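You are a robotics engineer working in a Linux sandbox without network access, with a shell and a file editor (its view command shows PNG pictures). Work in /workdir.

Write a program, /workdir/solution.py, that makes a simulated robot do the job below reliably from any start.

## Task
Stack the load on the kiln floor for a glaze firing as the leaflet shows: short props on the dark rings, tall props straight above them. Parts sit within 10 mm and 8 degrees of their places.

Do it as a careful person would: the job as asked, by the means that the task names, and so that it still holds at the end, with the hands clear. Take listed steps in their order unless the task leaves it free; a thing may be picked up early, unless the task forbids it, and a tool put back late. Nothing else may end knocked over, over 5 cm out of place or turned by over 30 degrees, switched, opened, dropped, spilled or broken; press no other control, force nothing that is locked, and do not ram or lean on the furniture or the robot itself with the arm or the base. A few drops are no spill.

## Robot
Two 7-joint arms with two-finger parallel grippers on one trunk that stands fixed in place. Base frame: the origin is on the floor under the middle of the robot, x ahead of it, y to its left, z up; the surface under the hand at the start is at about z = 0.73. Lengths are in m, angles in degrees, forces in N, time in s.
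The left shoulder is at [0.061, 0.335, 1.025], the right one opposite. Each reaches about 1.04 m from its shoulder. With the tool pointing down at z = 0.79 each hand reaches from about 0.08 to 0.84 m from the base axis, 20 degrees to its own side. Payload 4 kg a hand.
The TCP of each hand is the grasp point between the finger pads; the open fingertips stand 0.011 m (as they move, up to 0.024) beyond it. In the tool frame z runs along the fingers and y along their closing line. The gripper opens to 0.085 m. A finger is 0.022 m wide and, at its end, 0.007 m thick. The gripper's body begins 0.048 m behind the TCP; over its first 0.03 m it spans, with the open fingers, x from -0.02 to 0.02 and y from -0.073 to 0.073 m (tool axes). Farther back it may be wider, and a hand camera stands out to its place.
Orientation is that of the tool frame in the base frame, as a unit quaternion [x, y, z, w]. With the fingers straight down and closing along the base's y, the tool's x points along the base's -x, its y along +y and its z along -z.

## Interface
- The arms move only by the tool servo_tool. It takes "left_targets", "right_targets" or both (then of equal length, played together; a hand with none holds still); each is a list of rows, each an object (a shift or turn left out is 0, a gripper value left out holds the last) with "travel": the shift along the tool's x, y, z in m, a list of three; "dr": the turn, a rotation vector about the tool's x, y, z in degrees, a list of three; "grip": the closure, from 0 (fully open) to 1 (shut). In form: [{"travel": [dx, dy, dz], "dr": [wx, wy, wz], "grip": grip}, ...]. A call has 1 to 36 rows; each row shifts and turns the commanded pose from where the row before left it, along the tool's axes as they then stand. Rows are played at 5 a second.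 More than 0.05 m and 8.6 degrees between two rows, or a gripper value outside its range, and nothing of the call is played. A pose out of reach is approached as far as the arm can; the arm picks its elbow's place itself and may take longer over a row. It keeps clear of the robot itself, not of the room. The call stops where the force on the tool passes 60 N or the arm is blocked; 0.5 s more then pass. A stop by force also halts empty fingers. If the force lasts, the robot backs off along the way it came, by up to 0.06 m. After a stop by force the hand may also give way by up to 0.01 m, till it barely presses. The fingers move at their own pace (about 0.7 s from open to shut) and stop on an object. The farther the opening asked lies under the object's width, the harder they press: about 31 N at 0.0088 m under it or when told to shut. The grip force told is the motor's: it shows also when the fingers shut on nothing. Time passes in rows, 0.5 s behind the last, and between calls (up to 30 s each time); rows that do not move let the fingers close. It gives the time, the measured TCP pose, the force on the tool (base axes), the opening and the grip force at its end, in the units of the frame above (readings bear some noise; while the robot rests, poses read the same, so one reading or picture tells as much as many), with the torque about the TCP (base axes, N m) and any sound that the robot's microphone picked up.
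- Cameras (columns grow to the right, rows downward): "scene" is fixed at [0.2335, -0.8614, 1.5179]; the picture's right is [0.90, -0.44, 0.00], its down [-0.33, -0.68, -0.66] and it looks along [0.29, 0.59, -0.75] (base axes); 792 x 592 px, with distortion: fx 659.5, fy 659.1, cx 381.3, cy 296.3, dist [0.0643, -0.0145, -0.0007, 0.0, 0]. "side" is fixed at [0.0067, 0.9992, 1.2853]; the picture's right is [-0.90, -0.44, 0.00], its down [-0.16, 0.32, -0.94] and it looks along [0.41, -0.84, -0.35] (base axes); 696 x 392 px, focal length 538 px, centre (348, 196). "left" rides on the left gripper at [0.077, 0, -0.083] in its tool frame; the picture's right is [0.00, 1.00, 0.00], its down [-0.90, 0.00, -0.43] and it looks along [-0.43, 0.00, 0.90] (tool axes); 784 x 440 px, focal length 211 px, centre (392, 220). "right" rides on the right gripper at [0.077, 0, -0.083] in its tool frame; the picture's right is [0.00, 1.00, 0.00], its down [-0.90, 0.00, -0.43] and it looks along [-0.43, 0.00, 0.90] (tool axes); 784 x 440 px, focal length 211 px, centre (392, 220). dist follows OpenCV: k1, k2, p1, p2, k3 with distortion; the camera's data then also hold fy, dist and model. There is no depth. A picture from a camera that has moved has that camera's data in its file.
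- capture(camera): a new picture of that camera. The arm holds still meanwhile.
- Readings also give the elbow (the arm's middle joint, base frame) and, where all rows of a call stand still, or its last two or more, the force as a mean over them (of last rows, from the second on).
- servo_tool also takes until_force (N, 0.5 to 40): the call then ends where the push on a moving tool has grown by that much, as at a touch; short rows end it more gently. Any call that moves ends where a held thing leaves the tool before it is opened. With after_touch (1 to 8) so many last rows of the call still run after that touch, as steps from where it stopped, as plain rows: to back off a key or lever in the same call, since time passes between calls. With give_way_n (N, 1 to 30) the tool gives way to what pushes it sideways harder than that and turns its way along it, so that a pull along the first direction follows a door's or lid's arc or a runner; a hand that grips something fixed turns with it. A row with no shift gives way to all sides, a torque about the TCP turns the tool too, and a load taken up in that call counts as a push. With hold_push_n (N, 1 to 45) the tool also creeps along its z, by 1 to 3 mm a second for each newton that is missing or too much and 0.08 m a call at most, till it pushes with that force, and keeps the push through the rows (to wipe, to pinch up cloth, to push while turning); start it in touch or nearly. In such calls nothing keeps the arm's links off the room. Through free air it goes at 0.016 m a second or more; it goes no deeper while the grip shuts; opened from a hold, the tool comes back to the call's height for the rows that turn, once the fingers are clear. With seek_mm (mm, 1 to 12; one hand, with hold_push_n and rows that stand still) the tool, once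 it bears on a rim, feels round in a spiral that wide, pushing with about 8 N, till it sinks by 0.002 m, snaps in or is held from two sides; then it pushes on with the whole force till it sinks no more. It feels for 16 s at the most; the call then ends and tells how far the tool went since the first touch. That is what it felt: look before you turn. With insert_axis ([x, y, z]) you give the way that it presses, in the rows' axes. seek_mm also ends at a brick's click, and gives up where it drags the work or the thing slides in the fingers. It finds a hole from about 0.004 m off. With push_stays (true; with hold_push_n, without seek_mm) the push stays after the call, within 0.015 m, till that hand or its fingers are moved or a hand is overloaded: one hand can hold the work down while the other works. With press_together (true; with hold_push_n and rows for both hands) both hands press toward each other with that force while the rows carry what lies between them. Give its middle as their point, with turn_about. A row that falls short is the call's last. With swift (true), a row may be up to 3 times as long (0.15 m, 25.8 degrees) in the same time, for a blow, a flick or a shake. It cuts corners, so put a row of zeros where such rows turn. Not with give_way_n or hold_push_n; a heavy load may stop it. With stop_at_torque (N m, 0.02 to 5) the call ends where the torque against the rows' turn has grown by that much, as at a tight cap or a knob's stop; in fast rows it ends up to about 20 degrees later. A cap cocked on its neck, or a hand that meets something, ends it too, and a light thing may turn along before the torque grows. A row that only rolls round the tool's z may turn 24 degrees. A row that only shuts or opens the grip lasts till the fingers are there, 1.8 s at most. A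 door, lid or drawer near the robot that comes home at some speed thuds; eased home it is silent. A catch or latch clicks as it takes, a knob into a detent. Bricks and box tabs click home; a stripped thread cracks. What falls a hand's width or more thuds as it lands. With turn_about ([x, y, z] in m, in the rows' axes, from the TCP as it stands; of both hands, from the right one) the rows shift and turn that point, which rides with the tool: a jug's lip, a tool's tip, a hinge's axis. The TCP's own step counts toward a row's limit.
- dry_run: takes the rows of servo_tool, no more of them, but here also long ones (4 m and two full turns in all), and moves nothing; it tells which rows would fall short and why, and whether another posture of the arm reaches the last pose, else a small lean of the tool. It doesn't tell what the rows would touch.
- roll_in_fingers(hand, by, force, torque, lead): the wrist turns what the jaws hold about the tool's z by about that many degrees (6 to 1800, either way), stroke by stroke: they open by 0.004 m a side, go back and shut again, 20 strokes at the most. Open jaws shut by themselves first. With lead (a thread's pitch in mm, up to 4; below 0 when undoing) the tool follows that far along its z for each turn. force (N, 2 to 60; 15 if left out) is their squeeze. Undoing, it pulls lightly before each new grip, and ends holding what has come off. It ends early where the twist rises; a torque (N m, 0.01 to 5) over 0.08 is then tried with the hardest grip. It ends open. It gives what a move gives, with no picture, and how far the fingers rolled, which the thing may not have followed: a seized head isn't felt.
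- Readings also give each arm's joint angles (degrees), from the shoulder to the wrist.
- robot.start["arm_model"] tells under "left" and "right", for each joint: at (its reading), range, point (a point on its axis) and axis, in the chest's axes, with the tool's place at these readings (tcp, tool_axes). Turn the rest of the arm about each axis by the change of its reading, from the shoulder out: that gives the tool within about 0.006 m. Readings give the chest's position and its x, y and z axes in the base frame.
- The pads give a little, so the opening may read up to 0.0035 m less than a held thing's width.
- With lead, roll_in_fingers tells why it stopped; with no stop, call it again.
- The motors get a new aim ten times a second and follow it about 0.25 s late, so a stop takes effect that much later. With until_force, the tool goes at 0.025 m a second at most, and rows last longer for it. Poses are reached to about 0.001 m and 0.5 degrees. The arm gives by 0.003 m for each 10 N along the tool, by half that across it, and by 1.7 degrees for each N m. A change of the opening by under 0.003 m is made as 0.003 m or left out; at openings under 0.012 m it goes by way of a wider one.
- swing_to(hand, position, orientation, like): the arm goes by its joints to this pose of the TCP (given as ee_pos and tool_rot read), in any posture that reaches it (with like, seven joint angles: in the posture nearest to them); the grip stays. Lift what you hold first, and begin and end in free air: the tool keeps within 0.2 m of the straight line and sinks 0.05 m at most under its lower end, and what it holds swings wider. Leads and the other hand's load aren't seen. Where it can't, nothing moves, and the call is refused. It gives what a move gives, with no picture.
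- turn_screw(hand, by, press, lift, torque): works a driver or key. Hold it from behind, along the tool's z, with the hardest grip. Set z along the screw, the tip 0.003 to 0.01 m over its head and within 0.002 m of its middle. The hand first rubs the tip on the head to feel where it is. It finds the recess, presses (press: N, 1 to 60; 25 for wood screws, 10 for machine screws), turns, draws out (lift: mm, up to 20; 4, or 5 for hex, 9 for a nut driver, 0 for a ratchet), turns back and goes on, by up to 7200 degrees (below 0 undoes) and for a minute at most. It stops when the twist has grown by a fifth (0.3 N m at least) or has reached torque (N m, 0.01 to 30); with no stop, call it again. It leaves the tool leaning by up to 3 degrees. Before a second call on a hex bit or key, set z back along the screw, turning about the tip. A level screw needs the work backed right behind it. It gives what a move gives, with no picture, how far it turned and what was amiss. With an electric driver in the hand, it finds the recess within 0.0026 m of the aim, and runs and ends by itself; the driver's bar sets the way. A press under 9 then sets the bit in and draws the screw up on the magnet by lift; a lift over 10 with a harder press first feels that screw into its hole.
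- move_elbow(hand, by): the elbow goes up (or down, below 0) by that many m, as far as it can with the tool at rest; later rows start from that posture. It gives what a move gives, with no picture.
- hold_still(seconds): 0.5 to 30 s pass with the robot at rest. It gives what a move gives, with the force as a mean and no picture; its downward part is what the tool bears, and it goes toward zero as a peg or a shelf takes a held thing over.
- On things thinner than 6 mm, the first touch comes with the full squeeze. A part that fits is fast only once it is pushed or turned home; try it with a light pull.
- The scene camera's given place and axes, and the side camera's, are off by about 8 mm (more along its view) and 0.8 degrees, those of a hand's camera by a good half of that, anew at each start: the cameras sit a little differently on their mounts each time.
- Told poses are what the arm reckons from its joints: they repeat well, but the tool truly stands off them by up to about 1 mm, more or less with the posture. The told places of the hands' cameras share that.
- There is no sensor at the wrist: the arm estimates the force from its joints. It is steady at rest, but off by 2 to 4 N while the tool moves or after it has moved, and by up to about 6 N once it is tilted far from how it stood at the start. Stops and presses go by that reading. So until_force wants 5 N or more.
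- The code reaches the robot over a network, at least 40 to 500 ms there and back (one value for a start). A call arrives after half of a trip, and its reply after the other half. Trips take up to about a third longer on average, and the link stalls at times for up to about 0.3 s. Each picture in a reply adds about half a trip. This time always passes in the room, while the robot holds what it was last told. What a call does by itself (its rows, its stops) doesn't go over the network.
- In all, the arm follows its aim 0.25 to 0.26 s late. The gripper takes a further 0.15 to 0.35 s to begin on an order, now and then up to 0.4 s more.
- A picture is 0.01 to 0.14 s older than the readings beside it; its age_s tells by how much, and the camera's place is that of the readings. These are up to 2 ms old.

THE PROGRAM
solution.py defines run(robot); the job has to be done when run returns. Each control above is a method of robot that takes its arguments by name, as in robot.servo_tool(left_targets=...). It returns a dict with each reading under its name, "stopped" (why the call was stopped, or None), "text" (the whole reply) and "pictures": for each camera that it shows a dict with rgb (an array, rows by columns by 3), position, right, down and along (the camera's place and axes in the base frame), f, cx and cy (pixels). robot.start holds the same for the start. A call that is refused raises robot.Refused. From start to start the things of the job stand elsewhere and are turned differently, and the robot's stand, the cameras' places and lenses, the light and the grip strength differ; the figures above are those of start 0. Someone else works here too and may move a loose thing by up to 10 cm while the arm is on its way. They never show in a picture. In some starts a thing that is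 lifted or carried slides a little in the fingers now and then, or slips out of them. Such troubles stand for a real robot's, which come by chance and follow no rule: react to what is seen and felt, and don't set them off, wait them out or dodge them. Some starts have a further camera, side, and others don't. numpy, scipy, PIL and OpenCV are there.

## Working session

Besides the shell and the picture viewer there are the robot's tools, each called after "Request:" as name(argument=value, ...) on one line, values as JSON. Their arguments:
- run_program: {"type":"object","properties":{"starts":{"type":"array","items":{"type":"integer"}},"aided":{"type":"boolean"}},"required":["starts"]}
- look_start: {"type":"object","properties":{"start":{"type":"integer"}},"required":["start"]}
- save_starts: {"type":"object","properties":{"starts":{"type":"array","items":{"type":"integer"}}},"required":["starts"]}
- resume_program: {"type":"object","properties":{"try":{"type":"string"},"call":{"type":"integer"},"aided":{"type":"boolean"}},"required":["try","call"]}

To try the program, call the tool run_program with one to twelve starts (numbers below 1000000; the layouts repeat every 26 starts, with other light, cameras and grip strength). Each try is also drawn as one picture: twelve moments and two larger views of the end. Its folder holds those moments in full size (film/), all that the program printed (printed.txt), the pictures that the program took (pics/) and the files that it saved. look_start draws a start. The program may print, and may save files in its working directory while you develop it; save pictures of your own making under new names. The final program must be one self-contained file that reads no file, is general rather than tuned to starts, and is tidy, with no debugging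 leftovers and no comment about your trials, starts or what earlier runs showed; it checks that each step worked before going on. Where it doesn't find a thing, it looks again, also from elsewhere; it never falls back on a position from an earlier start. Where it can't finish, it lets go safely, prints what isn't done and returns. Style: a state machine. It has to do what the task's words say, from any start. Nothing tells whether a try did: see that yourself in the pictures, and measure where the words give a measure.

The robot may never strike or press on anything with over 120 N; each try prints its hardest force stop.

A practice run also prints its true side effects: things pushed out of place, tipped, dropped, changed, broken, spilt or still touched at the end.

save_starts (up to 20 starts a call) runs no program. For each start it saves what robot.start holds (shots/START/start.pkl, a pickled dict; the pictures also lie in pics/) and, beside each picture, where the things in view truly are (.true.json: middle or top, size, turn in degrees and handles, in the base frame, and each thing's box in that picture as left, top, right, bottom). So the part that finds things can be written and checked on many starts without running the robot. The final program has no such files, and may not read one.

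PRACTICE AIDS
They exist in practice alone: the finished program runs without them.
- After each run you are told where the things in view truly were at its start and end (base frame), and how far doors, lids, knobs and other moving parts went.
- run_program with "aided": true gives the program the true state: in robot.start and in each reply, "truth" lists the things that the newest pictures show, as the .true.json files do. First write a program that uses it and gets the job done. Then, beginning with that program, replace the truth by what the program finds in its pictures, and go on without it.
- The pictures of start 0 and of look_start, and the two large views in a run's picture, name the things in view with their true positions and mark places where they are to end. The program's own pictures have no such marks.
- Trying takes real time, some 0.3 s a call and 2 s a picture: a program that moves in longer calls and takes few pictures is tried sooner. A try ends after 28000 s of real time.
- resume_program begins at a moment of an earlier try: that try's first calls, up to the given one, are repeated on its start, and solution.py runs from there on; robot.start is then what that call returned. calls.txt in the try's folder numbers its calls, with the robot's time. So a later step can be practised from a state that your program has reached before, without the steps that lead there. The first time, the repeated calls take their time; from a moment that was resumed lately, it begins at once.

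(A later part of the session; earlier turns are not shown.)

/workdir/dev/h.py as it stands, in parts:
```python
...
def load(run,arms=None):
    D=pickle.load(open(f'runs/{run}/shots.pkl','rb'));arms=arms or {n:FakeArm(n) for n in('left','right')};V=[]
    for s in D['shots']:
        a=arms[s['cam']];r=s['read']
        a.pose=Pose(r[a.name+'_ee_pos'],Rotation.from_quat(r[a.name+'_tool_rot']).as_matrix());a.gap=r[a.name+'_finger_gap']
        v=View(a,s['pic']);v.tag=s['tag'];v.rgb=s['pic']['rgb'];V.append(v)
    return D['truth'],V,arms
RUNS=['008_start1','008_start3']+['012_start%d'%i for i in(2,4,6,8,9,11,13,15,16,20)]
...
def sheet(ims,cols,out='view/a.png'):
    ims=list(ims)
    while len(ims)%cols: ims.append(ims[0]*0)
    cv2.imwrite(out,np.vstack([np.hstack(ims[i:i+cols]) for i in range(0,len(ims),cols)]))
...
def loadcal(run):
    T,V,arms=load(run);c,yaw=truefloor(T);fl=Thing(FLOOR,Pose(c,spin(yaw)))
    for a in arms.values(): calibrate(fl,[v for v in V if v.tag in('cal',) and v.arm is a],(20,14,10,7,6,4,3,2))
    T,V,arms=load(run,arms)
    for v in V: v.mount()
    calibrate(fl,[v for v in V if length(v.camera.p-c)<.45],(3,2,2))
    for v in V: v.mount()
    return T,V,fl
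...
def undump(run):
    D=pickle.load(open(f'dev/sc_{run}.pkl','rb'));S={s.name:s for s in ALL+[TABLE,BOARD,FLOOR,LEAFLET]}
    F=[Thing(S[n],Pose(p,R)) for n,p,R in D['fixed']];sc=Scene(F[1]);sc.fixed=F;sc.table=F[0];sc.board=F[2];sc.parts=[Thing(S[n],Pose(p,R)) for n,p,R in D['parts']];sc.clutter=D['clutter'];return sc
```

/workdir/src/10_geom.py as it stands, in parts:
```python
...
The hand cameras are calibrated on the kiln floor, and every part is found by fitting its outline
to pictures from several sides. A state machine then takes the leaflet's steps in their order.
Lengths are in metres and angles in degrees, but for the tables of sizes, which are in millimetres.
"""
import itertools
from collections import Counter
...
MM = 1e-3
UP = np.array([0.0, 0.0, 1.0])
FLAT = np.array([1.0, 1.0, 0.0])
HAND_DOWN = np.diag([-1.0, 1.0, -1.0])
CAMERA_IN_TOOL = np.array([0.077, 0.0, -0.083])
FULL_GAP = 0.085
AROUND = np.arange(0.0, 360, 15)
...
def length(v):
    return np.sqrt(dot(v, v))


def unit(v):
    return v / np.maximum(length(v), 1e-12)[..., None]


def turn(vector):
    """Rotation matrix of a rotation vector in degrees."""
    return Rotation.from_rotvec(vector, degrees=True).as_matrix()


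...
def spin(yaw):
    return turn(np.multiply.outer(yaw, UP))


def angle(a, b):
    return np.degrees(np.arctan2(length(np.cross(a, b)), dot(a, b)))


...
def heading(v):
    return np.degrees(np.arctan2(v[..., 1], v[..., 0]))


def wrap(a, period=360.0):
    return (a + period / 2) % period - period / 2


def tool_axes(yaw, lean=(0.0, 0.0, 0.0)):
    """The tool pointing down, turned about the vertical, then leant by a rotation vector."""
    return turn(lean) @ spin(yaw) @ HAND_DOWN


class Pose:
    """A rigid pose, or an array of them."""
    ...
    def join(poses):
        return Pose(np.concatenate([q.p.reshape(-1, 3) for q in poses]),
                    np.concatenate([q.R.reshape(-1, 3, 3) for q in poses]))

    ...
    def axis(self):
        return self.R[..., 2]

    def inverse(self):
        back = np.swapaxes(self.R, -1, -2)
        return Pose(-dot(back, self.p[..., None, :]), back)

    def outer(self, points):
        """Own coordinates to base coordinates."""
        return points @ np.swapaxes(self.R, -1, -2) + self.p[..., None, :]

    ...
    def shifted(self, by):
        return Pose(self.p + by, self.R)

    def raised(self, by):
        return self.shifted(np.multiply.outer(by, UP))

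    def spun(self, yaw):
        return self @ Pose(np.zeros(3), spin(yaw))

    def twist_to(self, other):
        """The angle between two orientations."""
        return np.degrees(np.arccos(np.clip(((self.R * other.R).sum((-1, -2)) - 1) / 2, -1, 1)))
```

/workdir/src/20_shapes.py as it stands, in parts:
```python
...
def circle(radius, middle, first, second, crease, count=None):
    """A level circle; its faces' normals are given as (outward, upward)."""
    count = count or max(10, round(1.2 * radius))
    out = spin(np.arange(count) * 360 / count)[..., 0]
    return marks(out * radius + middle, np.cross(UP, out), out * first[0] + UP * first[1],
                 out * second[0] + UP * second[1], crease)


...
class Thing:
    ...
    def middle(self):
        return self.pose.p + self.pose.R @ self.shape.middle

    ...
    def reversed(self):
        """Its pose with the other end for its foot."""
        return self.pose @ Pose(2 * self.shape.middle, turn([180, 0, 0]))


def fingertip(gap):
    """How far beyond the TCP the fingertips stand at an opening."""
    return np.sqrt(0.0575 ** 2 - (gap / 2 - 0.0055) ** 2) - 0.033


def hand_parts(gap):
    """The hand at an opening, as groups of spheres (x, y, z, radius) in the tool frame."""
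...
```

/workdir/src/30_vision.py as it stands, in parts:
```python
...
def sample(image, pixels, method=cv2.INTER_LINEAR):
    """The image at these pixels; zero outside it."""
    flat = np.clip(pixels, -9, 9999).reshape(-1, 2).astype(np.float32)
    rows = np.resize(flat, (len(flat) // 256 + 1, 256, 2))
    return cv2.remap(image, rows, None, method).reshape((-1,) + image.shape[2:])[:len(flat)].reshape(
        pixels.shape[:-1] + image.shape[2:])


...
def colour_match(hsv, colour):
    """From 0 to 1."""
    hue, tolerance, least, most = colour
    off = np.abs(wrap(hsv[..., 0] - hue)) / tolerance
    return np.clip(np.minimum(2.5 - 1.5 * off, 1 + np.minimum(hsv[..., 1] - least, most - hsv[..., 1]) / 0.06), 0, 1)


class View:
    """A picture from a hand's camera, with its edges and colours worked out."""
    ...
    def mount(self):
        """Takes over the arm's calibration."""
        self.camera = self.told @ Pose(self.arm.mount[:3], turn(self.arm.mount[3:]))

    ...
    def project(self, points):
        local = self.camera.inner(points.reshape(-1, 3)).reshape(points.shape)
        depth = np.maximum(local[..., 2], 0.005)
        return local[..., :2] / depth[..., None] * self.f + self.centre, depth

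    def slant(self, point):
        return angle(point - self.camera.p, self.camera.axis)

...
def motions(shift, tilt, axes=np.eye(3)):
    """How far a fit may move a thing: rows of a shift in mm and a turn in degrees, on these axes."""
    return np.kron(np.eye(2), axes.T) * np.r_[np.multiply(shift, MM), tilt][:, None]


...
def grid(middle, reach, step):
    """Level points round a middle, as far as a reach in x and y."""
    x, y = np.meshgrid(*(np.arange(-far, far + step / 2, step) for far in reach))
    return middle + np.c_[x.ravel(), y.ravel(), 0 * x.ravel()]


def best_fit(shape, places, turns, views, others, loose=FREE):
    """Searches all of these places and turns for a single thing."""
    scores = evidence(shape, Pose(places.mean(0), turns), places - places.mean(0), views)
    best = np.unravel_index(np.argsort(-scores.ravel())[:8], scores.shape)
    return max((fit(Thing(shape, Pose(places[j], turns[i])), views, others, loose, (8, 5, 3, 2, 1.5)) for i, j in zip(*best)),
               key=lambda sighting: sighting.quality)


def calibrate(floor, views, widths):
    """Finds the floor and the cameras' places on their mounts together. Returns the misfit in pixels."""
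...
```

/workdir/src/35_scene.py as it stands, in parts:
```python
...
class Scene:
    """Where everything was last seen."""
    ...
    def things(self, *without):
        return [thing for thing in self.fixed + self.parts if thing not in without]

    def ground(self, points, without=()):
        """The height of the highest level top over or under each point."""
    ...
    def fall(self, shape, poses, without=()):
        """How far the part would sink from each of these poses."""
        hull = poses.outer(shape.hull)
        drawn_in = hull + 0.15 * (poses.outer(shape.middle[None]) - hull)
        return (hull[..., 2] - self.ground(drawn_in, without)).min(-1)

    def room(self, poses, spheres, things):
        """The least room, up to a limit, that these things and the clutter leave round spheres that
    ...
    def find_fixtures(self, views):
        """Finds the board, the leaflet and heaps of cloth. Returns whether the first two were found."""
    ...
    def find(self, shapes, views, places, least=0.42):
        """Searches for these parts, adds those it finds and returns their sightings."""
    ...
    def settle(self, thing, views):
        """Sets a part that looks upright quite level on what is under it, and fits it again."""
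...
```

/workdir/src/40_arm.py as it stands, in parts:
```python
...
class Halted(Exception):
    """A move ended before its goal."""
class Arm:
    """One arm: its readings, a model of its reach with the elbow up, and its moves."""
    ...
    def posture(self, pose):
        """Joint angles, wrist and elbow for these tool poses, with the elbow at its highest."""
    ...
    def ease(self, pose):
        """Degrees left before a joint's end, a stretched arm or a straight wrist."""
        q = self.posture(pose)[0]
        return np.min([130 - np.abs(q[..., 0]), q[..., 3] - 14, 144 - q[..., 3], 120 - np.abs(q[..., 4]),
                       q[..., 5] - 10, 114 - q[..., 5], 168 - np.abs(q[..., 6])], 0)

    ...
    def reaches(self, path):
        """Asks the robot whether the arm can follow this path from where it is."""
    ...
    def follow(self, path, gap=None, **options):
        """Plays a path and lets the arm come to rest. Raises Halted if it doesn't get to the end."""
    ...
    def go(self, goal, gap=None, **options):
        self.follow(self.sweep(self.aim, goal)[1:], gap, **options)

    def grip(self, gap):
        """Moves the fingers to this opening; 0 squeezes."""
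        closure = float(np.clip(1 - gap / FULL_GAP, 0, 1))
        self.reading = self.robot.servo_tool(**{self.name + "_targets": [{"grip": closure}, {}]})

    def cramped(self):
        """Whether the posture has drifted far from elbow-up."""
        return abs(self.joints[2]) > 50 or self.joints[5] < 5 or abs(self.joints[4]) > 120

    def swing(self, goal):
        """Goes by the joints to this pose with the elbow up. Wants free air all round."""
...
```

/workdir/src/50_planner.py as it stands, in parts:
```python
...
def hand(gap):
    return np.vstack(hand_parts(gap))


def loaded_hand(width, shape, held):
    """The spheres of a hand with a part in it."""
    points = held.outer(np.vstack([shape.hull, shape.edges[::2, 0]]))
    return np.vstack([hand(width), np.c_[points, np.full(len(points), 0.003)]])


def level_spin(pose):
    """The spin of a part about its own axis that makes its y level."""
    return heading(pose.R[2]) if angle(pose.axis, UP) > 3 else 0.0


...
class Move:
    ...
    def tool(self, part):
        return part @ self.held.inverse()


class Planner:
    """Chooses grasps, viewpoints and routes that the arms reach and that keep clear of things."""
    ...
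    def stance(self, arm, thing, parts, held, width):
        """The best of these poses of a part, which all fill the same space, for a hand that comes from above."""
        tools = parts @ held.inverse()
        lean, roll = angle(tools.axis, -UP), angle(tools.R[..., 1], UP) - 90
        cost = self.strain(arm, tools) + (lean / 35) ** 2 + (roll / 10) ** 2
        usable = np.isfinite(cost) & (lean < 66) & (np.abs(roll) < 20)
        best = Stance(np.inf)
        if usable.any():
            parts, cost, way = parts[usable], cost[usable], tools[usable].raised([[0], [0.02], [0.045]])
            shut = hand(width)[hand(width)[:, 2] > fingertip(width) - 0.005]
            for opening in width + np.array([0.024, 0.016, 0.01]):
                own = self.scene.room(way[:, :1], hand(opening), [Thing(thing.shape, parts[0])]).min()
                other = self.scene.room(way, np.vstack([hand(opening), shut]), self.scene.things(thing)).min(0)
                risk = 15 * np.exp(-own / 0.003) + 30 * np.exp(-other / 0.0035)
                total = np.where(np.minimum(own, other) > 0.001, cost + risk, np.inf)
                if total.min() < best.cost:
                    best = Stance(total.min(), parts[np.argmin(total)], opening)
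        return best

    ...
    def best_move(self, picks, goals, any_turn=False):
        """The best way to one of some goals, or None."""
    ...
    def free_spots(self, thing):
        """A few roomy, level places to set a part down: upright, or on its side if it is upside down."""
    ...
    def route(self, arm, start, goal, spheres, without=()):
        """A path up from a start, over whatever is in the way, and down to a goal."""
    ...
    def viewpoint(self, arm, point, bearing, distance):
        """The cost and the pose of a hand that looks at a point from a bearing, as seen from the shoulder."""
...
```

```bash
cd /workdir && cat > src/60_job.py <<'EOF'


# ---------------------------------------------------------------------------------------------
# The job
# ---------------------------------------------------------------------------------------------

@dataclass(eq=False)
class Slot:
    """A part's place in the load: the leaflet's step, the spot on the kiln floor as seen from its
    handle, the height of its foot, and the part that it is to be centred on, if any."""
    step: int
    shape: Shape
    spot: tuple
    height: float
    on: Shape = None


LOAD = ([Slot(2, SHORT_PROP, spot, 45) for spot in PROP_SPOTS]
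        + [Slot(3, CONE_PACK, FRONT_SPOT, 45), Slot(3, DISH, LEFT_SPOT, 45), Slot(3, DISH, RIGHT_SPOT, 45)]
        + [Slot(4, BATT, (0, 0), 87)]
        + [Slot(5, TALL_PROP, spot, 96) for spot in PROP_SPOTS]
        + [Slot(6, EGG_CUP, FRONT_SPOT, 96), Slot(6, TUMBLER, LEFT_SPOT, 96), Slot(6, TUMBLER, RIGHT_SPOT, 96)]
        + [Slot(7, BATT, (0, 0), 158)]
        + [Slot(8, CUP, FRONT_SPOT, 167), Slot(8, DISC, RIGHT_SPOT, 167), Slot(8, JAR, LEFT_SPOT, 167)]
        + [Slot(9, VASE, RIGHT_SPOT, 177, DISC), Slot(9, LID, LEFT_SPOT, 202, JAR)])

TOUCH = 8.0
PLAIN_COST = 12.0
DETOUR_COST = 8.0


class State(Enum):
    MAKE_ROOM = auto()
    FIND_KILN = auto()
    SURVEY = auto()
    INSPECT = auto()
    CHOOSE = auto()
    APPROACH = auto()
    GRASP = auto()
    CARRY = auto()
    SET_DOWN = auto()
    CHECK = auto()
    RECOVER = auto()
    FINISH = auto()
    DONE = auto()


class Stuck(Exception):
    """The job can't go on."""


class Job:
    """The state machine. Each state is the method of its name, which returns the next state."""

    def __init__(self, robot):
        self.robot = robot
        self.arms = [Arm(robot, "left"), Arm(robot, "right")]
        self.arm = self.scene = self.planner = self.move = self.slot = None
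        self.holding = False
        self.views, self.doubts, self.confirmed = [], [], set()
        self.tries, self.checked_step = Counter(), 1

    def run(self):
        state = State.MAKE_ROOM
        while state is not State.DONE:
            try:
                state = getattr(self, state.name.lower())()
            except Halted as why:
                print("Halted in %s: %s" % (state.name, why))
                state = State.RECOVER if state is not State.FINISH else State.DONE
            except Stuck as why:
                print("Can't go on: %s" % why)
                state = State.FINISH
        undone = [slot for slot in LOAD if not (self.scene and self.part_in(slot, 0.008))]
        print("Not done: " + ", ".join("step %d %s" % (slot.step, slot.shape.name) for slot in undone)
              if undone else "The load is stacked.")

    def count(self, what, most):
        """Counts a try at something and returns how many went before."""
        self.tries[what, self.slot] += 1
        if self.tries[what, self.slot] > most:
            raise Stuck("too many tries at " + what)
        return self.tries[what, self.slot] - 1

    # The load

    def goal(self, slot):
        goal = self.scene.floor.pose @ Pose(np.array([*slot.spot, slot.height]) * MM)
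        for thing in self.scene.parts:
            if thing.shape is slot.on and length((thing.pose.p - goal.p) * FLAT) < 0.01:
                goal = goal.shifted((thing.pose.p - goal.p) * FLAT)
        return goal

    def part_in(self, slot, tolerance):
        """The part that sits in a slot, or None. A tolerance of 1 mm also stands for 0.8 degrees."""
        goal, degrees = self.goal(slot), 0.8 * tolerance / MM
        for thing in self.scene.parts:
            turned = wrap(heading(thing.pose.R[:, 0]) - heading(goal.R[:, 0]), slot.shape.period) if slot.shape.period else 0
            if thing.shape is slot.shape and length(thing.pose.p - goal.p) < tolerance and max(thing.tilt, abs(turned)) < degrees:
                return thing
        return None

    def seated(self, slot):
        """The part in a slot, unless it is still worth setting right."""
        fussy = slot is self.slot and self.tries["moves", slot] < 3
        return self.part_in(slot, 0.004 if fussy else 0.008)

    def on_kiln(self, thing):
        floor = self.scene.floor
        return thing.middle[2] > floor.top and floor.distance((thing.middle * FLAT + floor.middle * UP)[None])[0] < 0.01

    def covered(self, thing):
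        return self.on_kiln(thing) and any(other.shape is BATT and other.middle[2] > thing.top for other in self.scene.parts)

    def missing(self):
        return list((Counter(slot.shape for slot in LOAD) - Counter(thing.shape for thing in self.scene.parts)).elements())

    # Moving and looking

    def park(self, arm):
        rest = Pose([0.37, 0.53 * arm.side, 1.1], tool_axes(150 * arm.side))
        if self.planner:
            arm.follow(self.planner.route(arm, arm.aim, rest, hand(FULL_GAP)), FULL_GAP)
        else:
            arm.go(arm.aim.raised(1.1 - arm.aim.p[2]))
            arm.go(rest, FULL_GAP)
        if arm.cramped():
            arm.swing(rest)

    def use(self, arm):
        """Makes this the working arm, with the other one out of its way."""
        if self.arm and (self.arm is not arm or arm.cramped()):
            self.park(self.arm)
        self.arm = arm

    def travel(self, goal):
        """Moves the empty hand."""
        if self.planner:
            self.arm.follow(self.planner.route(self.arm, self.arm.aim, goal, hand(FULL_GAP)), FULL_GAP)
        else:
            self.arm.go(goal, FULL_GAP)

    def look(self):
        return View(self.arm, self.robot.capture(camera=self.arm.name)["pictures"][self.arm.name])

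    def tour(self, poses):
        """Views from those of these poses that the arm gets to."""
        views = []
        for pose in poses:
            try:
                self.travel(pose)
            except Halted:
                if self.arm.reading["stopped"]:
                    raise
            views.append(self.look())
        return views

    def look_round(self, point):
        """Views of a point from three sides."""
        def viewpoints(arm):
            found = [self.planner.viewpoint(arm, point, bearing, 0.11) for bearing in (100, 180, 260)]
            return sum(min(cost, 30) for cost, _ in found) - 4 * (arm is self.arm), arm, [pose for cost, pose in found if cost < 30]
        _, arm, poses = min(map(viewpoints, self.arms), key=lambda choice: choice[0])
        self.use(arm)
        return self.tour(sorted(poses, key=lambda pose: pose.twist_to(arm.aim)))

    def recheck(self, view, focus, without=()):
        """Fits the parts near the one in focus to a new view. Those that aren't there give doubts."""
        for thing in sorted(self.scene.parts, key=lambda other: other is not focus):
            apart = length((thing.middle - focus.middle) * FLAT)
            if thing in without or apart > 0.15 or self.covered(thing) or view.slant(thing.middle) > 50:
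                continue
            sighting = fit(thing, [view], self.scene.things(thing), SLIDING)
            if sighting.quality > 0.42 and thing is focus:
                thing.pose = sighting.thing.pose
            elif thing is focus or (sighting.shown > 0.6 and thing not in self.confirmed
                                    and (sighting.quality < 0.3 or length(sighting.thing.middle - thing.middle) > 0.006)):
                self.doubts.append(thing.middle)

    def review(self, thing, views):
        """Fits a part freely to several close views, also end for end. Forgets it if they don't bear it out."""
        others = self.scene.things(thing)
        sighting = fit(thing, views, others)
        if sighting.shown < 1.2:
            return
        if sighting.quality < (0.35 if self.on_kiln(thing) else 0.55):
            self.scene.parts.remove(thing)
            return
        thing.pose = sighting.thing.pose
        self.scene.settle(thing, views)
        self.confirmed.add(thing)

    def set_right_way_round(self, thing, views):
        if thing.shape.period == 360:
            other = thing.pose.spun(180.0)
        elif thing.tilt > 45 and not (thing.shape.reversible or thing.shape.period):
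            other = thing.reversed()
        else:
            return
        best = max((fit(Thing(thing.shape, pose), views, self.scene.things(thing), SLIDING) for pose in (thing.pose, other)),
                   key=lambda sighting: sighting.edges)
        thing.pose = best.thing.pose
        self.scene.settle(thing, views)

    def grips(self):
        """Whether the fingers stand as far apart as the part is wide."""
        return -0.005 < self.arm.gap - self.move.width < 0.004

    # The states

    def make_room(self):
        for arm in self.arms:
            self.park(arm)
        self.arm = None
        return State.FIND_KILN

    def find_kiln(self):
        """Finds the kiln floor from above, then calibrates both cameras on its edges and rings."""
        attempt = self.count("finding the kiln floor", 6)
        self.use(self.arms[attempt % 2])
        aside = (0.03, 0.15, -0.05)[attempt // 2] * self.arm.side
        view, = self.tour([Pose([0.46, aside, 1.06], tool_axes(180 * self.arm.side, (0, -22, 0)))])
        places = grid(np.array([0.5, 0, 0.739]), (0.2, 0.3), 0.007)
        pale = cv2.blur(colour_match(view.hsv, FLOOR.colour), (61, 61))
        places = places[sample(pale, view.project(places + UP * FLOOR.height)[0]) > 0.8 - 0.15 * attempt]
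        if not len(places):
            return State.FIND_KILN
        sighting = best_fit(FLOOR, places, spin(np.arange(0.0, 360, 5)), [view], [], motions((15, 15, 15), (0, 0, 10)))
        if sighting.edges < 0.65:
            return State.FIND_KILN
        floor, self.views = sighting.thing, [view]
        top = floor.pose.p + UP * FLOOR.height
        for arm in sorted(self.arms, key=lambda other: other is not self.arm):
            self.use(arm)
            outward, poses = unit((top - arm.shoulder) * FLAT), []
            for bearing, lean, distance in ((50, 0, 0.23), (130, 28, 0.26), (230, -28, 0.26), (290, 0, 0.29)):
                leans = outward * lean * arm.side + np.outer([0, 8, -8, 16, -16, 24, 32], np.cross(outward, UP))
                axes = tool_axes(heading(outward) + bearing * arm.side, leans)
                tools = Pose(top - axes @ (distance * np.array([-0.12, 0, 0.993]) + CAMERA_IN_TOOL), axes)
                poses.append(tools[np.argmax(np.minimum(arm.ease(tools), 8))])
            views = self.tour(poses)
            self.views += views
            if calibrate(floor, views, (20, 14, 10, 7, 6, 4, 3, 2)) > 0.35:
                arm.mount = np.zeros(6)
                return State.FIND_KILN
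        view.mount()
        calibrate(floor, self.views, (3, 2, 2))
        self.scene = Scene(floor)
        return State.SURVEY

    def survey(self):
        """Looks over the whole table for the parts that are missing, from new places each time."""
        attempt = self.count("finding " + ", ".join(sorted({shape.name for shape in self.missing()})), 3)
        scene, views, self.views = self.scene, self.views, []
        shift, yaw = ((0, 0, 0), (-0.04, 0.07, 0), (0.03, -0.06, 0.03))[attempt], (180, 130, 220)[attempt]
        for arm in sorted(self.arms, key=lambda other: other is not self.arm):
            self.use(arm)
            stops = [(0.11, 0.12), (0.11, 0.28), (0.11, 0.44), (-0.06, 0.44), (-0.06, 0.28), (-0.06, 0.12)]
            eyes = scene.floor.pose.p + (np.c_[stops, np.full(6, 0.26)] + shift) * [1, arm.side, 1]
            axes = tool_axes(yaw * arm.side)
            poses = [Pose(eye - axes @ CAMERA_IN_TOOL, axes) for eye in eyes]
            for index, pose in enumerate(poses):
                while scene.room(poses[index], hand(FULL_GAP), scene.things()) < TRAVEL_ROOM:
                    poses[index] = poses[index].raised(0.02)
            views += self.tour(poses)
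        if not scene.board and not scene.find_fixtures(views):
            return State.SURVEY
        self.planner = self.planner or Planner(scene, self.arms)
        places = grid(scene.board.pose.p + [0.04, 0, 0], (0.26, 0.62), 0.003)
        for sighting in scene.find(self.missing(), views, places, 0.42 - 0.07 * attempt):
            thing = sighting.thing
            if sighting.quality < 0.6 or thing.tilt > 1 or thing.shape.period == 360:
                self.doubts.append(thing.middle)
        return State.INSPECT

    def inspect(self):
        """Takes a close look where there is a doubt, and searches round about for what is missing."""
        if not self.doubts:
            return State.SURVEY if self.missing() else State.CHOOSE
        self.count("seeing where the parts are", 30)
        point = min(self.doubts, key=lambda doubt: length(doubt - self.arm.aim.p))
        self.doubts = [doubt for doubt in self.doubts if length(doubt - point) > 0.075]
        views, scene = self.look_round(point), self.scene
        near = [thing for thing in scene.parts if length((thing.middle - point) * FLAT) < 0.11 and not self.covered(thing)]
        for thing in near:
            self.review(thing, views)
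        if self.missing():
            found = [sighting.thing for sighting in scene.find(self.missing(), views, grid(point, (0.15, 0.15), 0.003))]
            self.confirmed.update(found)
            near += found
        for thing in near:
            if thing in scene.parts:
                self.set_right_way_round(thing, views)
        return State.INSPECT

    def choose(self):
        """Finds the first slot of the load that isn't filled and plans a move toward filling it."""
        slot = next((slot for slot in LOAD if not self.seated(slot)), None)
        steps_done = slot.step - 1 if slot else LOAD[-1].step
        if steps_done > self.checked_step:
            self.checked_step = steps_done
            last = [done for done in LOAD if done.step == steps_done][-1]
            self.doubts.append(self.scene.floor.pose.p + UP * (last.height * MM + 0.015))
            return State.INSPECT
        self.checked_step = steps_done
        if not slot:
            return State.FINISH
        if slot is not self.slot:
            self.slot, self.confirmed, self.planner.failures = slot, set(), []
        self.count("plans for the " + slot.shape.name, 25)
        self.move = self.plan(slot)
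        self.use(self.move.arm)
        pick, place = self.move.tool(self.move.pick.part), self.move.tool(self.move.place.part)
        over = pick.raised(0.08)
        there = Pose.join([self.planner.route(self.arm, self.arm.aim, over, hand(FULL_GAP)), pick])
        onward = self.planner.route(self.arm, pick, place, self.load_spheres(), [self.move.thing])
        for path, end in ((there, pick), (Pose.join([there, onward]), place)):
            if not self.arm.reaches(path):
                self.planner.failures.append((self.arm, end))
                return State.CHOOSE
        return State.APPROACH

    def plan(self, slot):
        """The move of a part into a slot; or one that first clears the way, or stands the part up elsewhere."""
        planner = self.planner
        staying = [self.seated(other) for other in LOAD if other.height <= slot.height]
        loose = [thing for thing in self.scene.parts if thing not in staying]
        strays = sorted(filter(self.on_kiln, loose), key=lambda thing: thing.top)
        if len(strays) > 1 or (strays and strays[0].shape is not slot.shape):
            move = planner.best_move(planner.picks(strays[-1]), planner.free_spots(strays[-1]), any_turn=True)
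            if not move:
                raise Stuck("the %s is in the way" % strays[-1].shape.name)
            return move
        goal, options = self.goal(slot), []
        parts = sorted(strays or [thing for thing in loose if thing.shape is slot.shape],
                       key=lambda thing: (thing.tilt > 45, length(thing.middle - goal.p)))
        picks = {}
        for thing in parts:
            picks[thing] = planner.picks(thing)
            move = planner.best_move(picks[thing], [goal])
            if move and move.cost < PLAIN_COST:
                return move
            options.append((move, 0))
        for thing in parts:
            options.append((planner.best_move(picks[thing], planner.free_spots(thing), any_turn=True), DETOUR_COST))
            for other in loose:
                if other is not thing and other.shape is not BATT and length(other.middle - thing.middle) < 0.07:
                    options.append((planner.best_move(planner.picks(other), planner.free_spots(other), any_turn=True), 2 * DETOUR_COST))
        options = [(move.cost + extra * (1 + self.tries["moves", slot]), move) for move, extra in options if move]
        if not options:
            raise Stuck("no way to get the %s into its place" % slot.shape.name)
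        return min(options, key=lambda option: option[0])[1]

    def load_spheres(self):
        return loaded_hand(self.move.width, self.move.thing.shape, self.move.held)

    def approach(self):
        """Comes down over the part in two stages, looking each time whether all is still where it was."""
        arm, move, thing = self.arm, self.move, self.move.thing
        within = thing.pose.inverse() @ move.pick.part
        pick = move.tool(move.pick.part)
        tips = pick.outer(hand_parts(move.pick.opening)[0][:, :3])[:, 2].min()
        close, high = max(thing.top + 0.012 - tips, 0.02), self.scene.board.top + 0.09 - tips
        for stage, height in enumerate([high, close] if high > close + 0.025 else [max(high, close)]):
            over = move.tool(move.pick.part).raised(height)
            if stage == 0:
                arm.follow(self.planner.route(arm, arm.aim, over, hand(move.pick.opening), [thing]), move.pick.opening)
            else:
                arm.go(over)
            self.recheck(self.look(), thing)
            if self.doubts:
                return State.INSPECT
            move.pick.part = thing.pose @ within
        if length(thing.pose.p - (pick @ move.held @ within.inverse()).p) > 0.005:
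            return State.CHOOSE
        return State.GRASP

    def grasp(self):
        """Goes down round the part, looks that it is between the fingers, and closes them."""
        arm, move, thing = self.arm, self.move, self.move.thing
        self.count("moves", 9)
        pick = move.tool(move.pick.part)
        arm.follow(Pose.join([pick.raised(arm.aim.p[2] - pick.p[2]), pick]), until_force=TOUCH)
        sighting = fit(thing, [self.look()], self.scene.things(thing), SLIDING)
        off = arm.pose.R.T @ (sighting.thing.middle - Thing(thing.shape, arm.pose @ move.held).middle)
        if sighting.quality < 0.3 or length(off) > 0.006:
            raise Halted("the %s isn't between the fingers" % thing.shape.name)
        move.held = move.held.shifted(off * [1, 0, 1])
        arm.grip(0)
        if not self.grips():
            raise Halted("the fingers didn't close on the %s" % thing.shape.name)
        self.holding = True
        return State.CARRY

    def carry(self):
        arm, move = self.arm, self.move
        over = move.tool(move.place.part).raised(0.02)
        arm.follow(self.planner.route(arm, arm.aim, over, self.load_spheres(), [move.thing]))
        if not self.grips():
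            raise Halted("the %s has slipped" % move.thing.shape.name)
        return State.SET_DOWN

    def measure_hold(self):
        """Looks whether the part has slid or turned in the fingers. Returns the view."""
        arm, move, view = self.arm, self.move, self.look()
        expected = Thing(move.thing.shape, arm.pose @ move.held)
        level = spin(heading(arm.pose.R[:, 1]) - 90)
        sighting = fit(expected, [view], [], motions((1, 0.5, 4), (0.5, 6, 0.5), level), (8, 5, 3, 2, 1.5))
        if sighting.quality < 0.45:
            slips = Pose(np.outer(np.arange(-0.02, 0.003, 0.004), UP))
            starts = [Thing(expected.shape, Pose(expected.middle + slip - R @ expected.shape.middle, R))
                      for slip in slips.p for R in turn(np.outer([0, -15, 15, -30, 30], level[:, 1])) @ expected.pose.R]
            sighting = max((fit(start, [view], [], motions((5, 0.5, 5), (0.5, 10, 0.5), level)) for start in starts),
                           key=lambda other: other.quality)
        if sighting.quality > 0.4 and (length(sighting.thing.pose.p - expected.pose.p) > 0.0012
                                       or sighting.thing.pose.twist_to(expected.pose) > 3):
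            move.held = arm.pose.inverse() @ sighting.thing.pose
        move.thing.pose = arm.pose @ move.held
        return view

    def set_down(self):
        """Lowers the part till it all but stands, without pressing on the load, and lets go."""
        arm, move, thing = self.arm, self.move, self.move.thing
        view = self.measure_hold()
        place = move.tool(move.place.part)
        if place.twist_to(arm.aim) > 8:
            raise Halted("the %s has turned in the fingers" % thing.shape.name)
        try:
            arm.follow(Pose.join([place.raised(arm.aim.p[2] - place.p[2]), place]), until_force=TOUCH)
        except Halted:
            if not self.grips() or length(arm.pose.p - place.p) > 0.004:
                raise
        arm.grip(move.place.opening)
        self.holding = False
        thing.pose = move.place.part.raised(-SET_DOWN_GAP)
        if thing.shape.reversible and thing.tilt > 120:
            thing.pose = thing.reversed()
        return State.CHECK

    def check(self):
        """Draws the hand up and looks where the part has come to stand."""
        self.arm.go(self.arm.aim.raised(0.07))
        self.confirmed.clear()
        self.recheck(self.look(), self.move.thing)
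        return State.INSPECT

    def recover(self):
        """After a halt: finds another way for a part that is still held, or draws back and looks."""
        self.count("getting past a halt", 10)
        arm, move = self.arm, self.move
        if not self.planner:
            return State.MAKE_ROOM
        self.planner.failures.append((arm, arm.pose))
        if self.holding and self.grips():
            arm.go(arm.aim.raised(0.02))
            self.measure_hold()
            spots = self.planner.free_spots(move.thing)
            self.move = self.planner.best_move([move], spots, any_turn=True) or move
            return State.CARRY
        self.doubts.append(arm.pose.p * FLAT + UP * (self.scene.ground(arm.pose.p[None], [move.thing] if move else [])[0] + 0.02))
        if self.holding:
            self.holding = False
            self.scene.parts.remove(move.thing)
        if move and arm.gap < move.pick.opening - 0.003:
            arm.grip(move.pick.opening)
        arm.go(arm.aim.raised(0.08))
        return State.INSPECT

    def finish(self):
        """Sets down whatever is still held and takes the hands clear."""
        if self.holding:
            arm, move = self.arm, self.move
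            back = move.tool(move.pick.part)
            arm.follow(self.planner.route(arm, arm.aim, back.raised(0.015), self.load_spheres(), [move.thing]))
            with contextlib.suppress(Halted):
                arm.go(back, until_force=TOUCH)
            arm.grip(move.pick.opening)
            arm.go(arm.aim.raised(0.08))
            move.thing.pose = move.pick.part
        if self.arm:
            self.park(self.arm)
        return State.DONE


def run(robot):
    Job(robot).run()
EOF
sed -i 's/^import itertools$/import contextlib\nimport itertools/' src/10_geom.py
cat > dev/p1.py <<'EOF'
exec(open('dev/h.py').read()); exec(compile(open('src/60_job.py').read(),'src/60_job.py','exec'))
class Rb: pass
def job(run):
    rb=Rb();rb.start=pickle.load(open('shots/%s/start.pkl'%run.split('start')[1],'rb'))
    J=Job(rb);sc=J.scene=undump(run);J.planner=Planner(sc,J.arms);out=run+'\n'
    for t in sc.parts:
        if t.shape is JAR and t.tilt>100: t.pose=t.reversed()
    for n in range(30):
        slot=next((s for s in LOAD if not J.seated(s)),None)
        if not slot: break
        J.slot=slot;t0=time.time()
        try: m=J.plan(slot)
        except Stuck as e: out+=str(e);break
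        J.move=m;J.tries['moves',slot]+=1;t1=time.time()
        a,b=m.tool(m.pick.part),m.tool(m.place.part)
        r=J.planner.route(m.arm,a,b.raised(.02),J.load_spheres(),[m.thing]);t2=time.time()
        direct=length(m.place.part.p-J.goal(slot).p)<.005
        if m.cost>7 or not direct or m.arm.ease(r).min()<5 or len(sys.argv)>1:
            out+=f"  {m.thing.shape.name:10s} tilt {m.thing.tilt:3.0f} {m.arm.name[0]} {'' if direct else 'VIA'} cost {m.pick.cost:.1f}+{m.place.cost:.1f} lean {angle(a.axis,-UP):.0f}/{angle(b.axis,-UP):.0f} open {(m.pick.opening-m.width)*1e3:.0f}/{(m.place.opening-m.width)*1e3:.0f} ease {m.arm.ease(a):.0f}/{m.arm.ease(r).min():.0f}/{m.arm.ease(b):.0f} top {r.p[:,2].max():.2f} t {t1-t0:.1f} {t2-t1:.1f}\n"
        m.thing.pose=m.place.part.raised(-SET_DOWN_GAP)
    return out
if __name__=='__main__':
    import multiprocessing as mp
    with mp.get_context('fork').Pool(2) as P:
        for o in P.imap(job,[r for r in RUNS if len(sys.argv)<2 or r.split('start')[1] in sys.argv[1:]]): print(o,end='',flush=True)
EOF
OMP_NUM_THREADS=1 timeout 500 python3 dev/p1.py 3
```

```text
008_start3
  short prop tilt   0 r  cost 0.7+0.4 lean 0/0 open 24/24 ease 36/37/34 top 0.85 t 0.2 0.0
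  short prop tilt   0 r  cost 0.3+0.6 lean 0/0 open 24/24 ease 43/28/25 top 0.86 t 0.1 0.0
  short prop tilt  91 l  cost 4.9+2.7 lean 39/52 open 24/24 ease 34/32/31 top 0.86 t 1.4 0.0
  cone pack  tilt   9 r  cost 7.4+0.6 lean 9/0 open 24/24 ease 34/31/28 top 0.89 t 1.3 0.0
  salt dish  tilt   0 r  cost 0.3+0.4 lean 0/0 open 24/24 ease 48/41/38 top 0.87 t 0.2 0.0
  salt dish  tilt   0 r  cost 0.6+0.8 lean 15/15 open 24/24 ease 40/28/35 top 0.89 t 0.1 0.0
  batt       tilt   0 r  cost 0.5+0.2 lean 0/0 open 10/10 ease 35/34/36 top 0.88 t 0.2 0.0
  tall prop  tilt   0 l  cost 0.7+0.3 lean 0/0 open 24/24 ease 35/30/41 top 0.92 t 0.2 0.0
  tall prop  tilt   0 l  cost 0.5+0.5 lean 15/15 open 24/24 ease 40/43/46 top 0.92 t 0.1 0.0
  tall prop  tilt  90 r  cost 5.9+2.7 lean 38/52 open 24/24 ease 31/22/29 top 0.97 t 1.1 0.0
  egg cup    tilt   0 l  cost 0.6+0.6 lean 15/15 open 24/24 ease 34/35/42 top 0.98 t 0.1 0.0
  tumbler    tilt   0 l  cost 0.6+0.8 lean 15/15 open 24/24 ease 39/37/45 top 0.98 t 0.1 0.0
no way to get the tumbler into its place
```

```bash
cd /workdir && sed -i 's|cost = self.strain(arm, tools) + (lean / 35) \*\* 2 + (roll / 10) \*\* 2|cost = self.strain(arm, tools) + lean / 30 + (lean / 50) ** 2 + (roll / 10) ** 2|' src/50_planner.py && cat > dev/p2.py <<'EOF'
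exec(open('dev/h.py').read()); exec(compile(open('src/60_job.py').read(),'src/60_job.py','exec'))
class Rb: pass
run='008_start3'
rb=Rb();rb.start=pickle.load(open('shots/%s/start.pkl'%run.split('start')[1],'rb'))
J=Job(rb);sc=J.scene=undump(run);J.planner=P=Planner(sc,J.arms)
for t in sc.parts:
    if t.shape is TUMBLER:
        print(t.pose.p.round(3),t.pose.axis.round(2),t.tilt,sc.fall(t.shape,t.pose,[t]))
        for m in P.picks(t)[:12]:
            a=m.tool(m.pick.part);print(m.arm.name,round(m.pick.cost,1),a.axis.round(2),m.pick.opening)
        print([s.p.round(3) for s in P.free_spots(t)])
EOF
OMP_NUM_THREADS=1 python3 dev/p2.py
```

```text
[ 0.332 -0.353  0.739] [-0. -0.  1.] 3.4286925487922035e-17 0.0
left 1.1 [ 0.13 -0.22 -0.97] 0.063
right 1.7 [-0.18  0.18 -0.97] 0.063
left 1.7 [-0.07 -0.25 -0.97] 0.063
right 1.9 [-0.13  0.22 -0.97] 0.063
right 2.0 [-0.23  0.41 -0.88] 0.063
left 2.4 [ 0.33 -0.33 -0.88] 0.063
left 2.4 [ 0.33 -0.33 -0.88] 0.063
right 2.6 [ 0.  0. -1.] 0.063
right 3.4 [-0.12  0.45 -0.88] 0.063
right 4.8 [ 0.    0.47 -0.88] 0.063
right 5.9 [ 0.    0.47 -0.88] 0.063
[array([ 0.26 , -0.141,  0.739]), array([ 0.305, -0.216,  0.739]), array([ 0.32 , -0.396,  0.739]), array([0.245, 0.294, 0.739])]
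[ 0.43  -0.473  0.748] [-0.04 -1.    0.05] 86.92999931523984 0.0010492460300570716
right 3.9 [-0.02 -0.55 -0.84] 0.063
right 4.0 [-0.02 -0.55 -0.84] 0.063
right 4.5 [-0.02 -0.55 -0.84] 0.063
right 4.8 [-0.02 -0.55 -0.84] 0.063
right 5.2 [-0.02 -0.55 -0.84] 0.063
left 5.3 [-0.03 -0.74 -0.67] 0.063
right 5.7 [-0.02 -0.55 -0.84] 0.063
left 5.9 [-0.03 -0.74 -0.67] 0.063
left 6.8 [-0.03 -0.74 -0.67] 0.063
right 8.9 [-0.22 -0.73 -0.64] 0.063
right 14.4 [-0.22 -0.73 -0.64] 0.063
[array([ 0.425, -0.501,  0.73 ]), array([ 0.26 , -0.141,  0.739]), array([ 0.305, -0.216,  0.739]), array([ 0.275, -0.411,  0.739])]
```

```bash
cd /workdir && cat >> dev/p2.py <<'EOF'
t=[t for t in sc.parts if t.shape is TUMBLER and t.tilt>45][0]
arm=J.arms[1]
for pitch in(45,52,60,75,90):
  for sg in(1,-1):
    R=spin(-90.)@turn([0,sg*pitch,0])@HAND_DOWN;held=Pose(UP*.04+R[:,2]*(.008-fingertip(.039)),R).inverse()
    parts=t.pose.spun(AROUND+level_spin(t.pose));tools=parts@held.inverse();i=np.argmin(angle(tools.axis,-UP));q=tools[i]
    print(pitch,sg,q.axis.round(2),q.R[:,0].round(2),arm.posture(q)[0].round(),[(o.shape.name,round(float(sc.room(q,hand(.055),[o]))*1e3)) for o in sc.things(t) if sc.room(q,hand(.055),[o])<.02],sc.room(q,hand(.055),[]))
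EOF
OMP_NUM_THREADS=1 python3 dev/p2.py | tail -10
```

```text
45 1 [ 0.03  0.67 -0.74] [-0.03 -0.74 -0.67] [-47.  58.   0.  87. -30.  70. -26.] [('table', -7), ('kiln floor', -7), ('board', -7), ('leaflet', -7), ('batt', -7), ('batt', -7), ('salt dish', -7), ('salt dish', -7), ('tumbler', -7), ('jar', -7), ('short prop', -7), ('lid', -7), ('short prop', -7), ('short prop', -7), ('egg cup', -7), ('vase', -7), ('cup', -7), ('disc', -7), ('tall prop', -7), ('cone pack', -7), ('tall prop', -7), ('tall prop', -7)] -0.006934321987432376
45 -1 [ 0.03  0.67 -0.74] [0.03 0.74 0.67] [-47.  58.   0.  87. -30.  70. 154.] [('table', -7), ('kiln floor', -7), ('board', -7), ('leaflet', -7), ('batt', -7), ('batt', -7), ('salt dish', -7), ('salt dish', -7), ('tumbler', -7), ('jar', -7), ('short prop', -7), ('lid', -7), ('short prop', -7), ('short prop', -7), ('egg cup', -7), ('vase', -7), ('cup', -7), ('disc', -7), ('tall prop', -7), ('cone pack', -7), ('tall prop', -7), ('tall prop', -7)] -0.006934321987432424
52 1 [ 0.03  0.57 -0.82] [-0.04 -0.82 -0.57] [-45.  53.   0.  92. -28.  63. -28.] [('table', -8), ('kiln floor', -8), ('board', -8), ('leaflet', -8), ('batt', -8), ('batt', -8), ('salt dish', -8), ('salt dish', -8), ('tumbler', -8), ('jar', -8), ('short prop', -8), ('lid', -8), ('short prop', -8), ('short prop', -8), ('egg cup', -8), ('vase', -8), ('cup', -8), ('disc', -8), ('tall prop', -8), ('cone pack', -8), ('tall prop', -8), ('tall prop', -8)] -0.007504212106777501
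52 -1 [ 0.03  0.57 -0.82] [0.04 0.82 0.57] [-45.  53.   0.  92. -28.  63. 152.] [('table', -8), ('kiln floor', -8), ('board', -8), ('leaflet', -8), ('batt', -8), ('batt', -8), ('salt dish', -8), ('salt dish', -8), ('tumbler', -8), ('jar', -8), ('short prop', -8), ('lid', -8), ('short prop', -8), ('short prop', -8), ('egg cup', -8), ('vase', -8), ('cup', -8), ('disc', -8), ('tall prop', -8), ('cone pack', -8), ('tall prop', -8), ('tall prop', -8)] -0.007504212106777501
60 1 [ 0.02  0.45 -0.89] [-0.04 -0.89 -0.45] [-42.  49.   0.  98. -26.  54. -32.] [('table', -4), ('kiln floor', -4), ('board', -4), ('leaflet', -4), ('batt', -4), ('batt', -4), ('salt dish', -4), ('salt dish', -4), ('tumbler', -4), ('jar', -4), ('short prop', -4), ('lid', -4), ('short prop', -4), ('short prop', -4), ('egg cup', -4), ('vase', -4), ('cup', -4), ('disc', -4), ('tall prop', -4), ('cone pack', -4), ('tall prop', -4), ('tall prop', -4)] -0.004380843044162378
60 -1 [ 0.02  0.45 -0.89] [0.04 0.89 0.45] [-42.  49.   0.  98. -26.  54. 148.] [('table', -4), ('kiln floor', -4), ('board', -4), ('leaflet', -4), ('batt', -4), ('batt', -4), ('salt dish', -4), ('salt dish', -4), ('tumbler', -4), ('jar', -4), ('short prop', -4), ('lid', -4), ('short prop', -4), ('short prop', -4), ('egg cup', -4), ('vase', -4), ('cup', -4), ('disc', -4), ('tall prop', -4), ('cone pack', -4), ('tall prop', -4), ('tall prop', -4)] -0.004380843044162443
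75 1 [ 0.01  0.21 -0.98] [-0.04 -0.98 -0.21] [-34.  42.   0. 107. -17.  38. -45.] [('table', -4), ('kiln floor', -4), ('board', -4), ('leaflet', -4), ('batt', -4), ('batt', -4), ('salt dish', -4), ('salt dish', -4), ('tumbler', -4), ('jar', -4), ('short prop', -4), ('lid', -4), ('short prop', -4), ('short prop', -4), ('egg cup', -4), ('vase', -4), ('cup', -4), ('disc', -4), ('tall prop', -4), ('cone pack', -4), ('tall prop', -4), ('tall prop', -4)] -0.0039240712643158655
75 -1 [ 0.01  0.21 -0.98] [0.04 0.98 0.21] [-34.  42.   0. 107. -17.  38. 135.] [('table', -4), ('kiln floor', -4), ('board', -4), ('leaflet', -4), ('batt', -4), ('batt', -4), ('salt dish', -4), ('salt dish', -4), ('tumbler', -4), ('jar', -4), ('short prop', -4), ('lid', -4), ('short prop', -4), ('short prop', -4), ('egg cup', -4), ('vase', -4), ('cup', -4), ('disc', -4), ('tall prop', -4), ('cone pack', -4), ('tall prop', -4), ('tall prop', -4)] -0.0039240712643158655
90 1 [-0.   -0.05 -1.  ] [-0.04 -1.    0.05] [-23.  39.   0. 114.   6.  26. -75.] [('table', -2), ('kiln floor', -2), ('board', -2), ('leaflet', -2), ('batt', -2), ('batt', -2), ('salt dish', -2), ('salt dish', -2), ('tumbler', -2), ('jar', -2), ('short prop', -2), ('lid', -2), ('short prop', -2), ('short prop', -2), ('egg cup', -2), ('vase', -2), ('cup', -2), ('disc', -2), ('tall prop', -2), ('cone pack', -2), ('tall prop', -2), ('tall prop', -2)] -0.0021389237971522097
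90 -1 [-0.   -0.05 -1.  ] [ 0.04  1.   -0.05] [-23.  39.   0. 114.   6.  26. 105.] [('table', -2), ('kiln floor', -2), ('board', -2), ('leaflet', -2), ('batt', -2), ('batt', -2), ('salt dish', -2), ('salt dish', -2), ('tumbler', -2), ('jar', -2), ('short prop', -2), ('lid', -2), ('short prop', -2), ('short prop', -2), ('egg cup', -2), ('vase', -2), ('cup', -2), ('disc', -2), ('tall prop', -2), ('cone pack', -2), ('tall prop', -2), ('tall prop', -2)] -0.0021389237971521967
```

```bash
cd /workdir && cat > dev/p3.py <<'EOF'
exec(open('dev/h.py').read())
ims=[]
for run in ('008_start3','012_start4','012_start8','012_start15'):
    T,V,fl=loadcal(run);sc=undump(run);c=sc.clutter;m=c.mean(0);print(c.min(0),c.max(0))
    S=[v for v in V if v.tag=='sur'];N=sorted(S,key=lambda v:length(v.camera.p-m))[:2]
    for v in N:
        im=np.ascontiguousarray(v.rgb[:,:,::-1]).copy()
        for q,z in zip(v.project(c)[0],c[:,2]): cv2.circle(im,tuple(np.int32(q)),1,(0,255,0) if z<.77 else (255,255,0),-1)
        ims.append(im)
sheet(ims,2)
EOF
OMP_NUM_THREADS=1 python3 dev/p3.py
```

```text
[ 0.46164173 -0.73003658  0.741772  ] [ 0.56964173 -0.51403658  0.849772  ]
[ 0.46322584 -0.75397225  0.74280151] [ 0.57122584 -0.51397225  0.87480151]
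[ 0.61414739 -0.54403832  0.74256485] [ 0.77014739 -0.36403832  0.87456485]
[ 0.61593624 -0.58100758  0.74232163] [ 0.77193624 -0.41300758  0.86232163]
```

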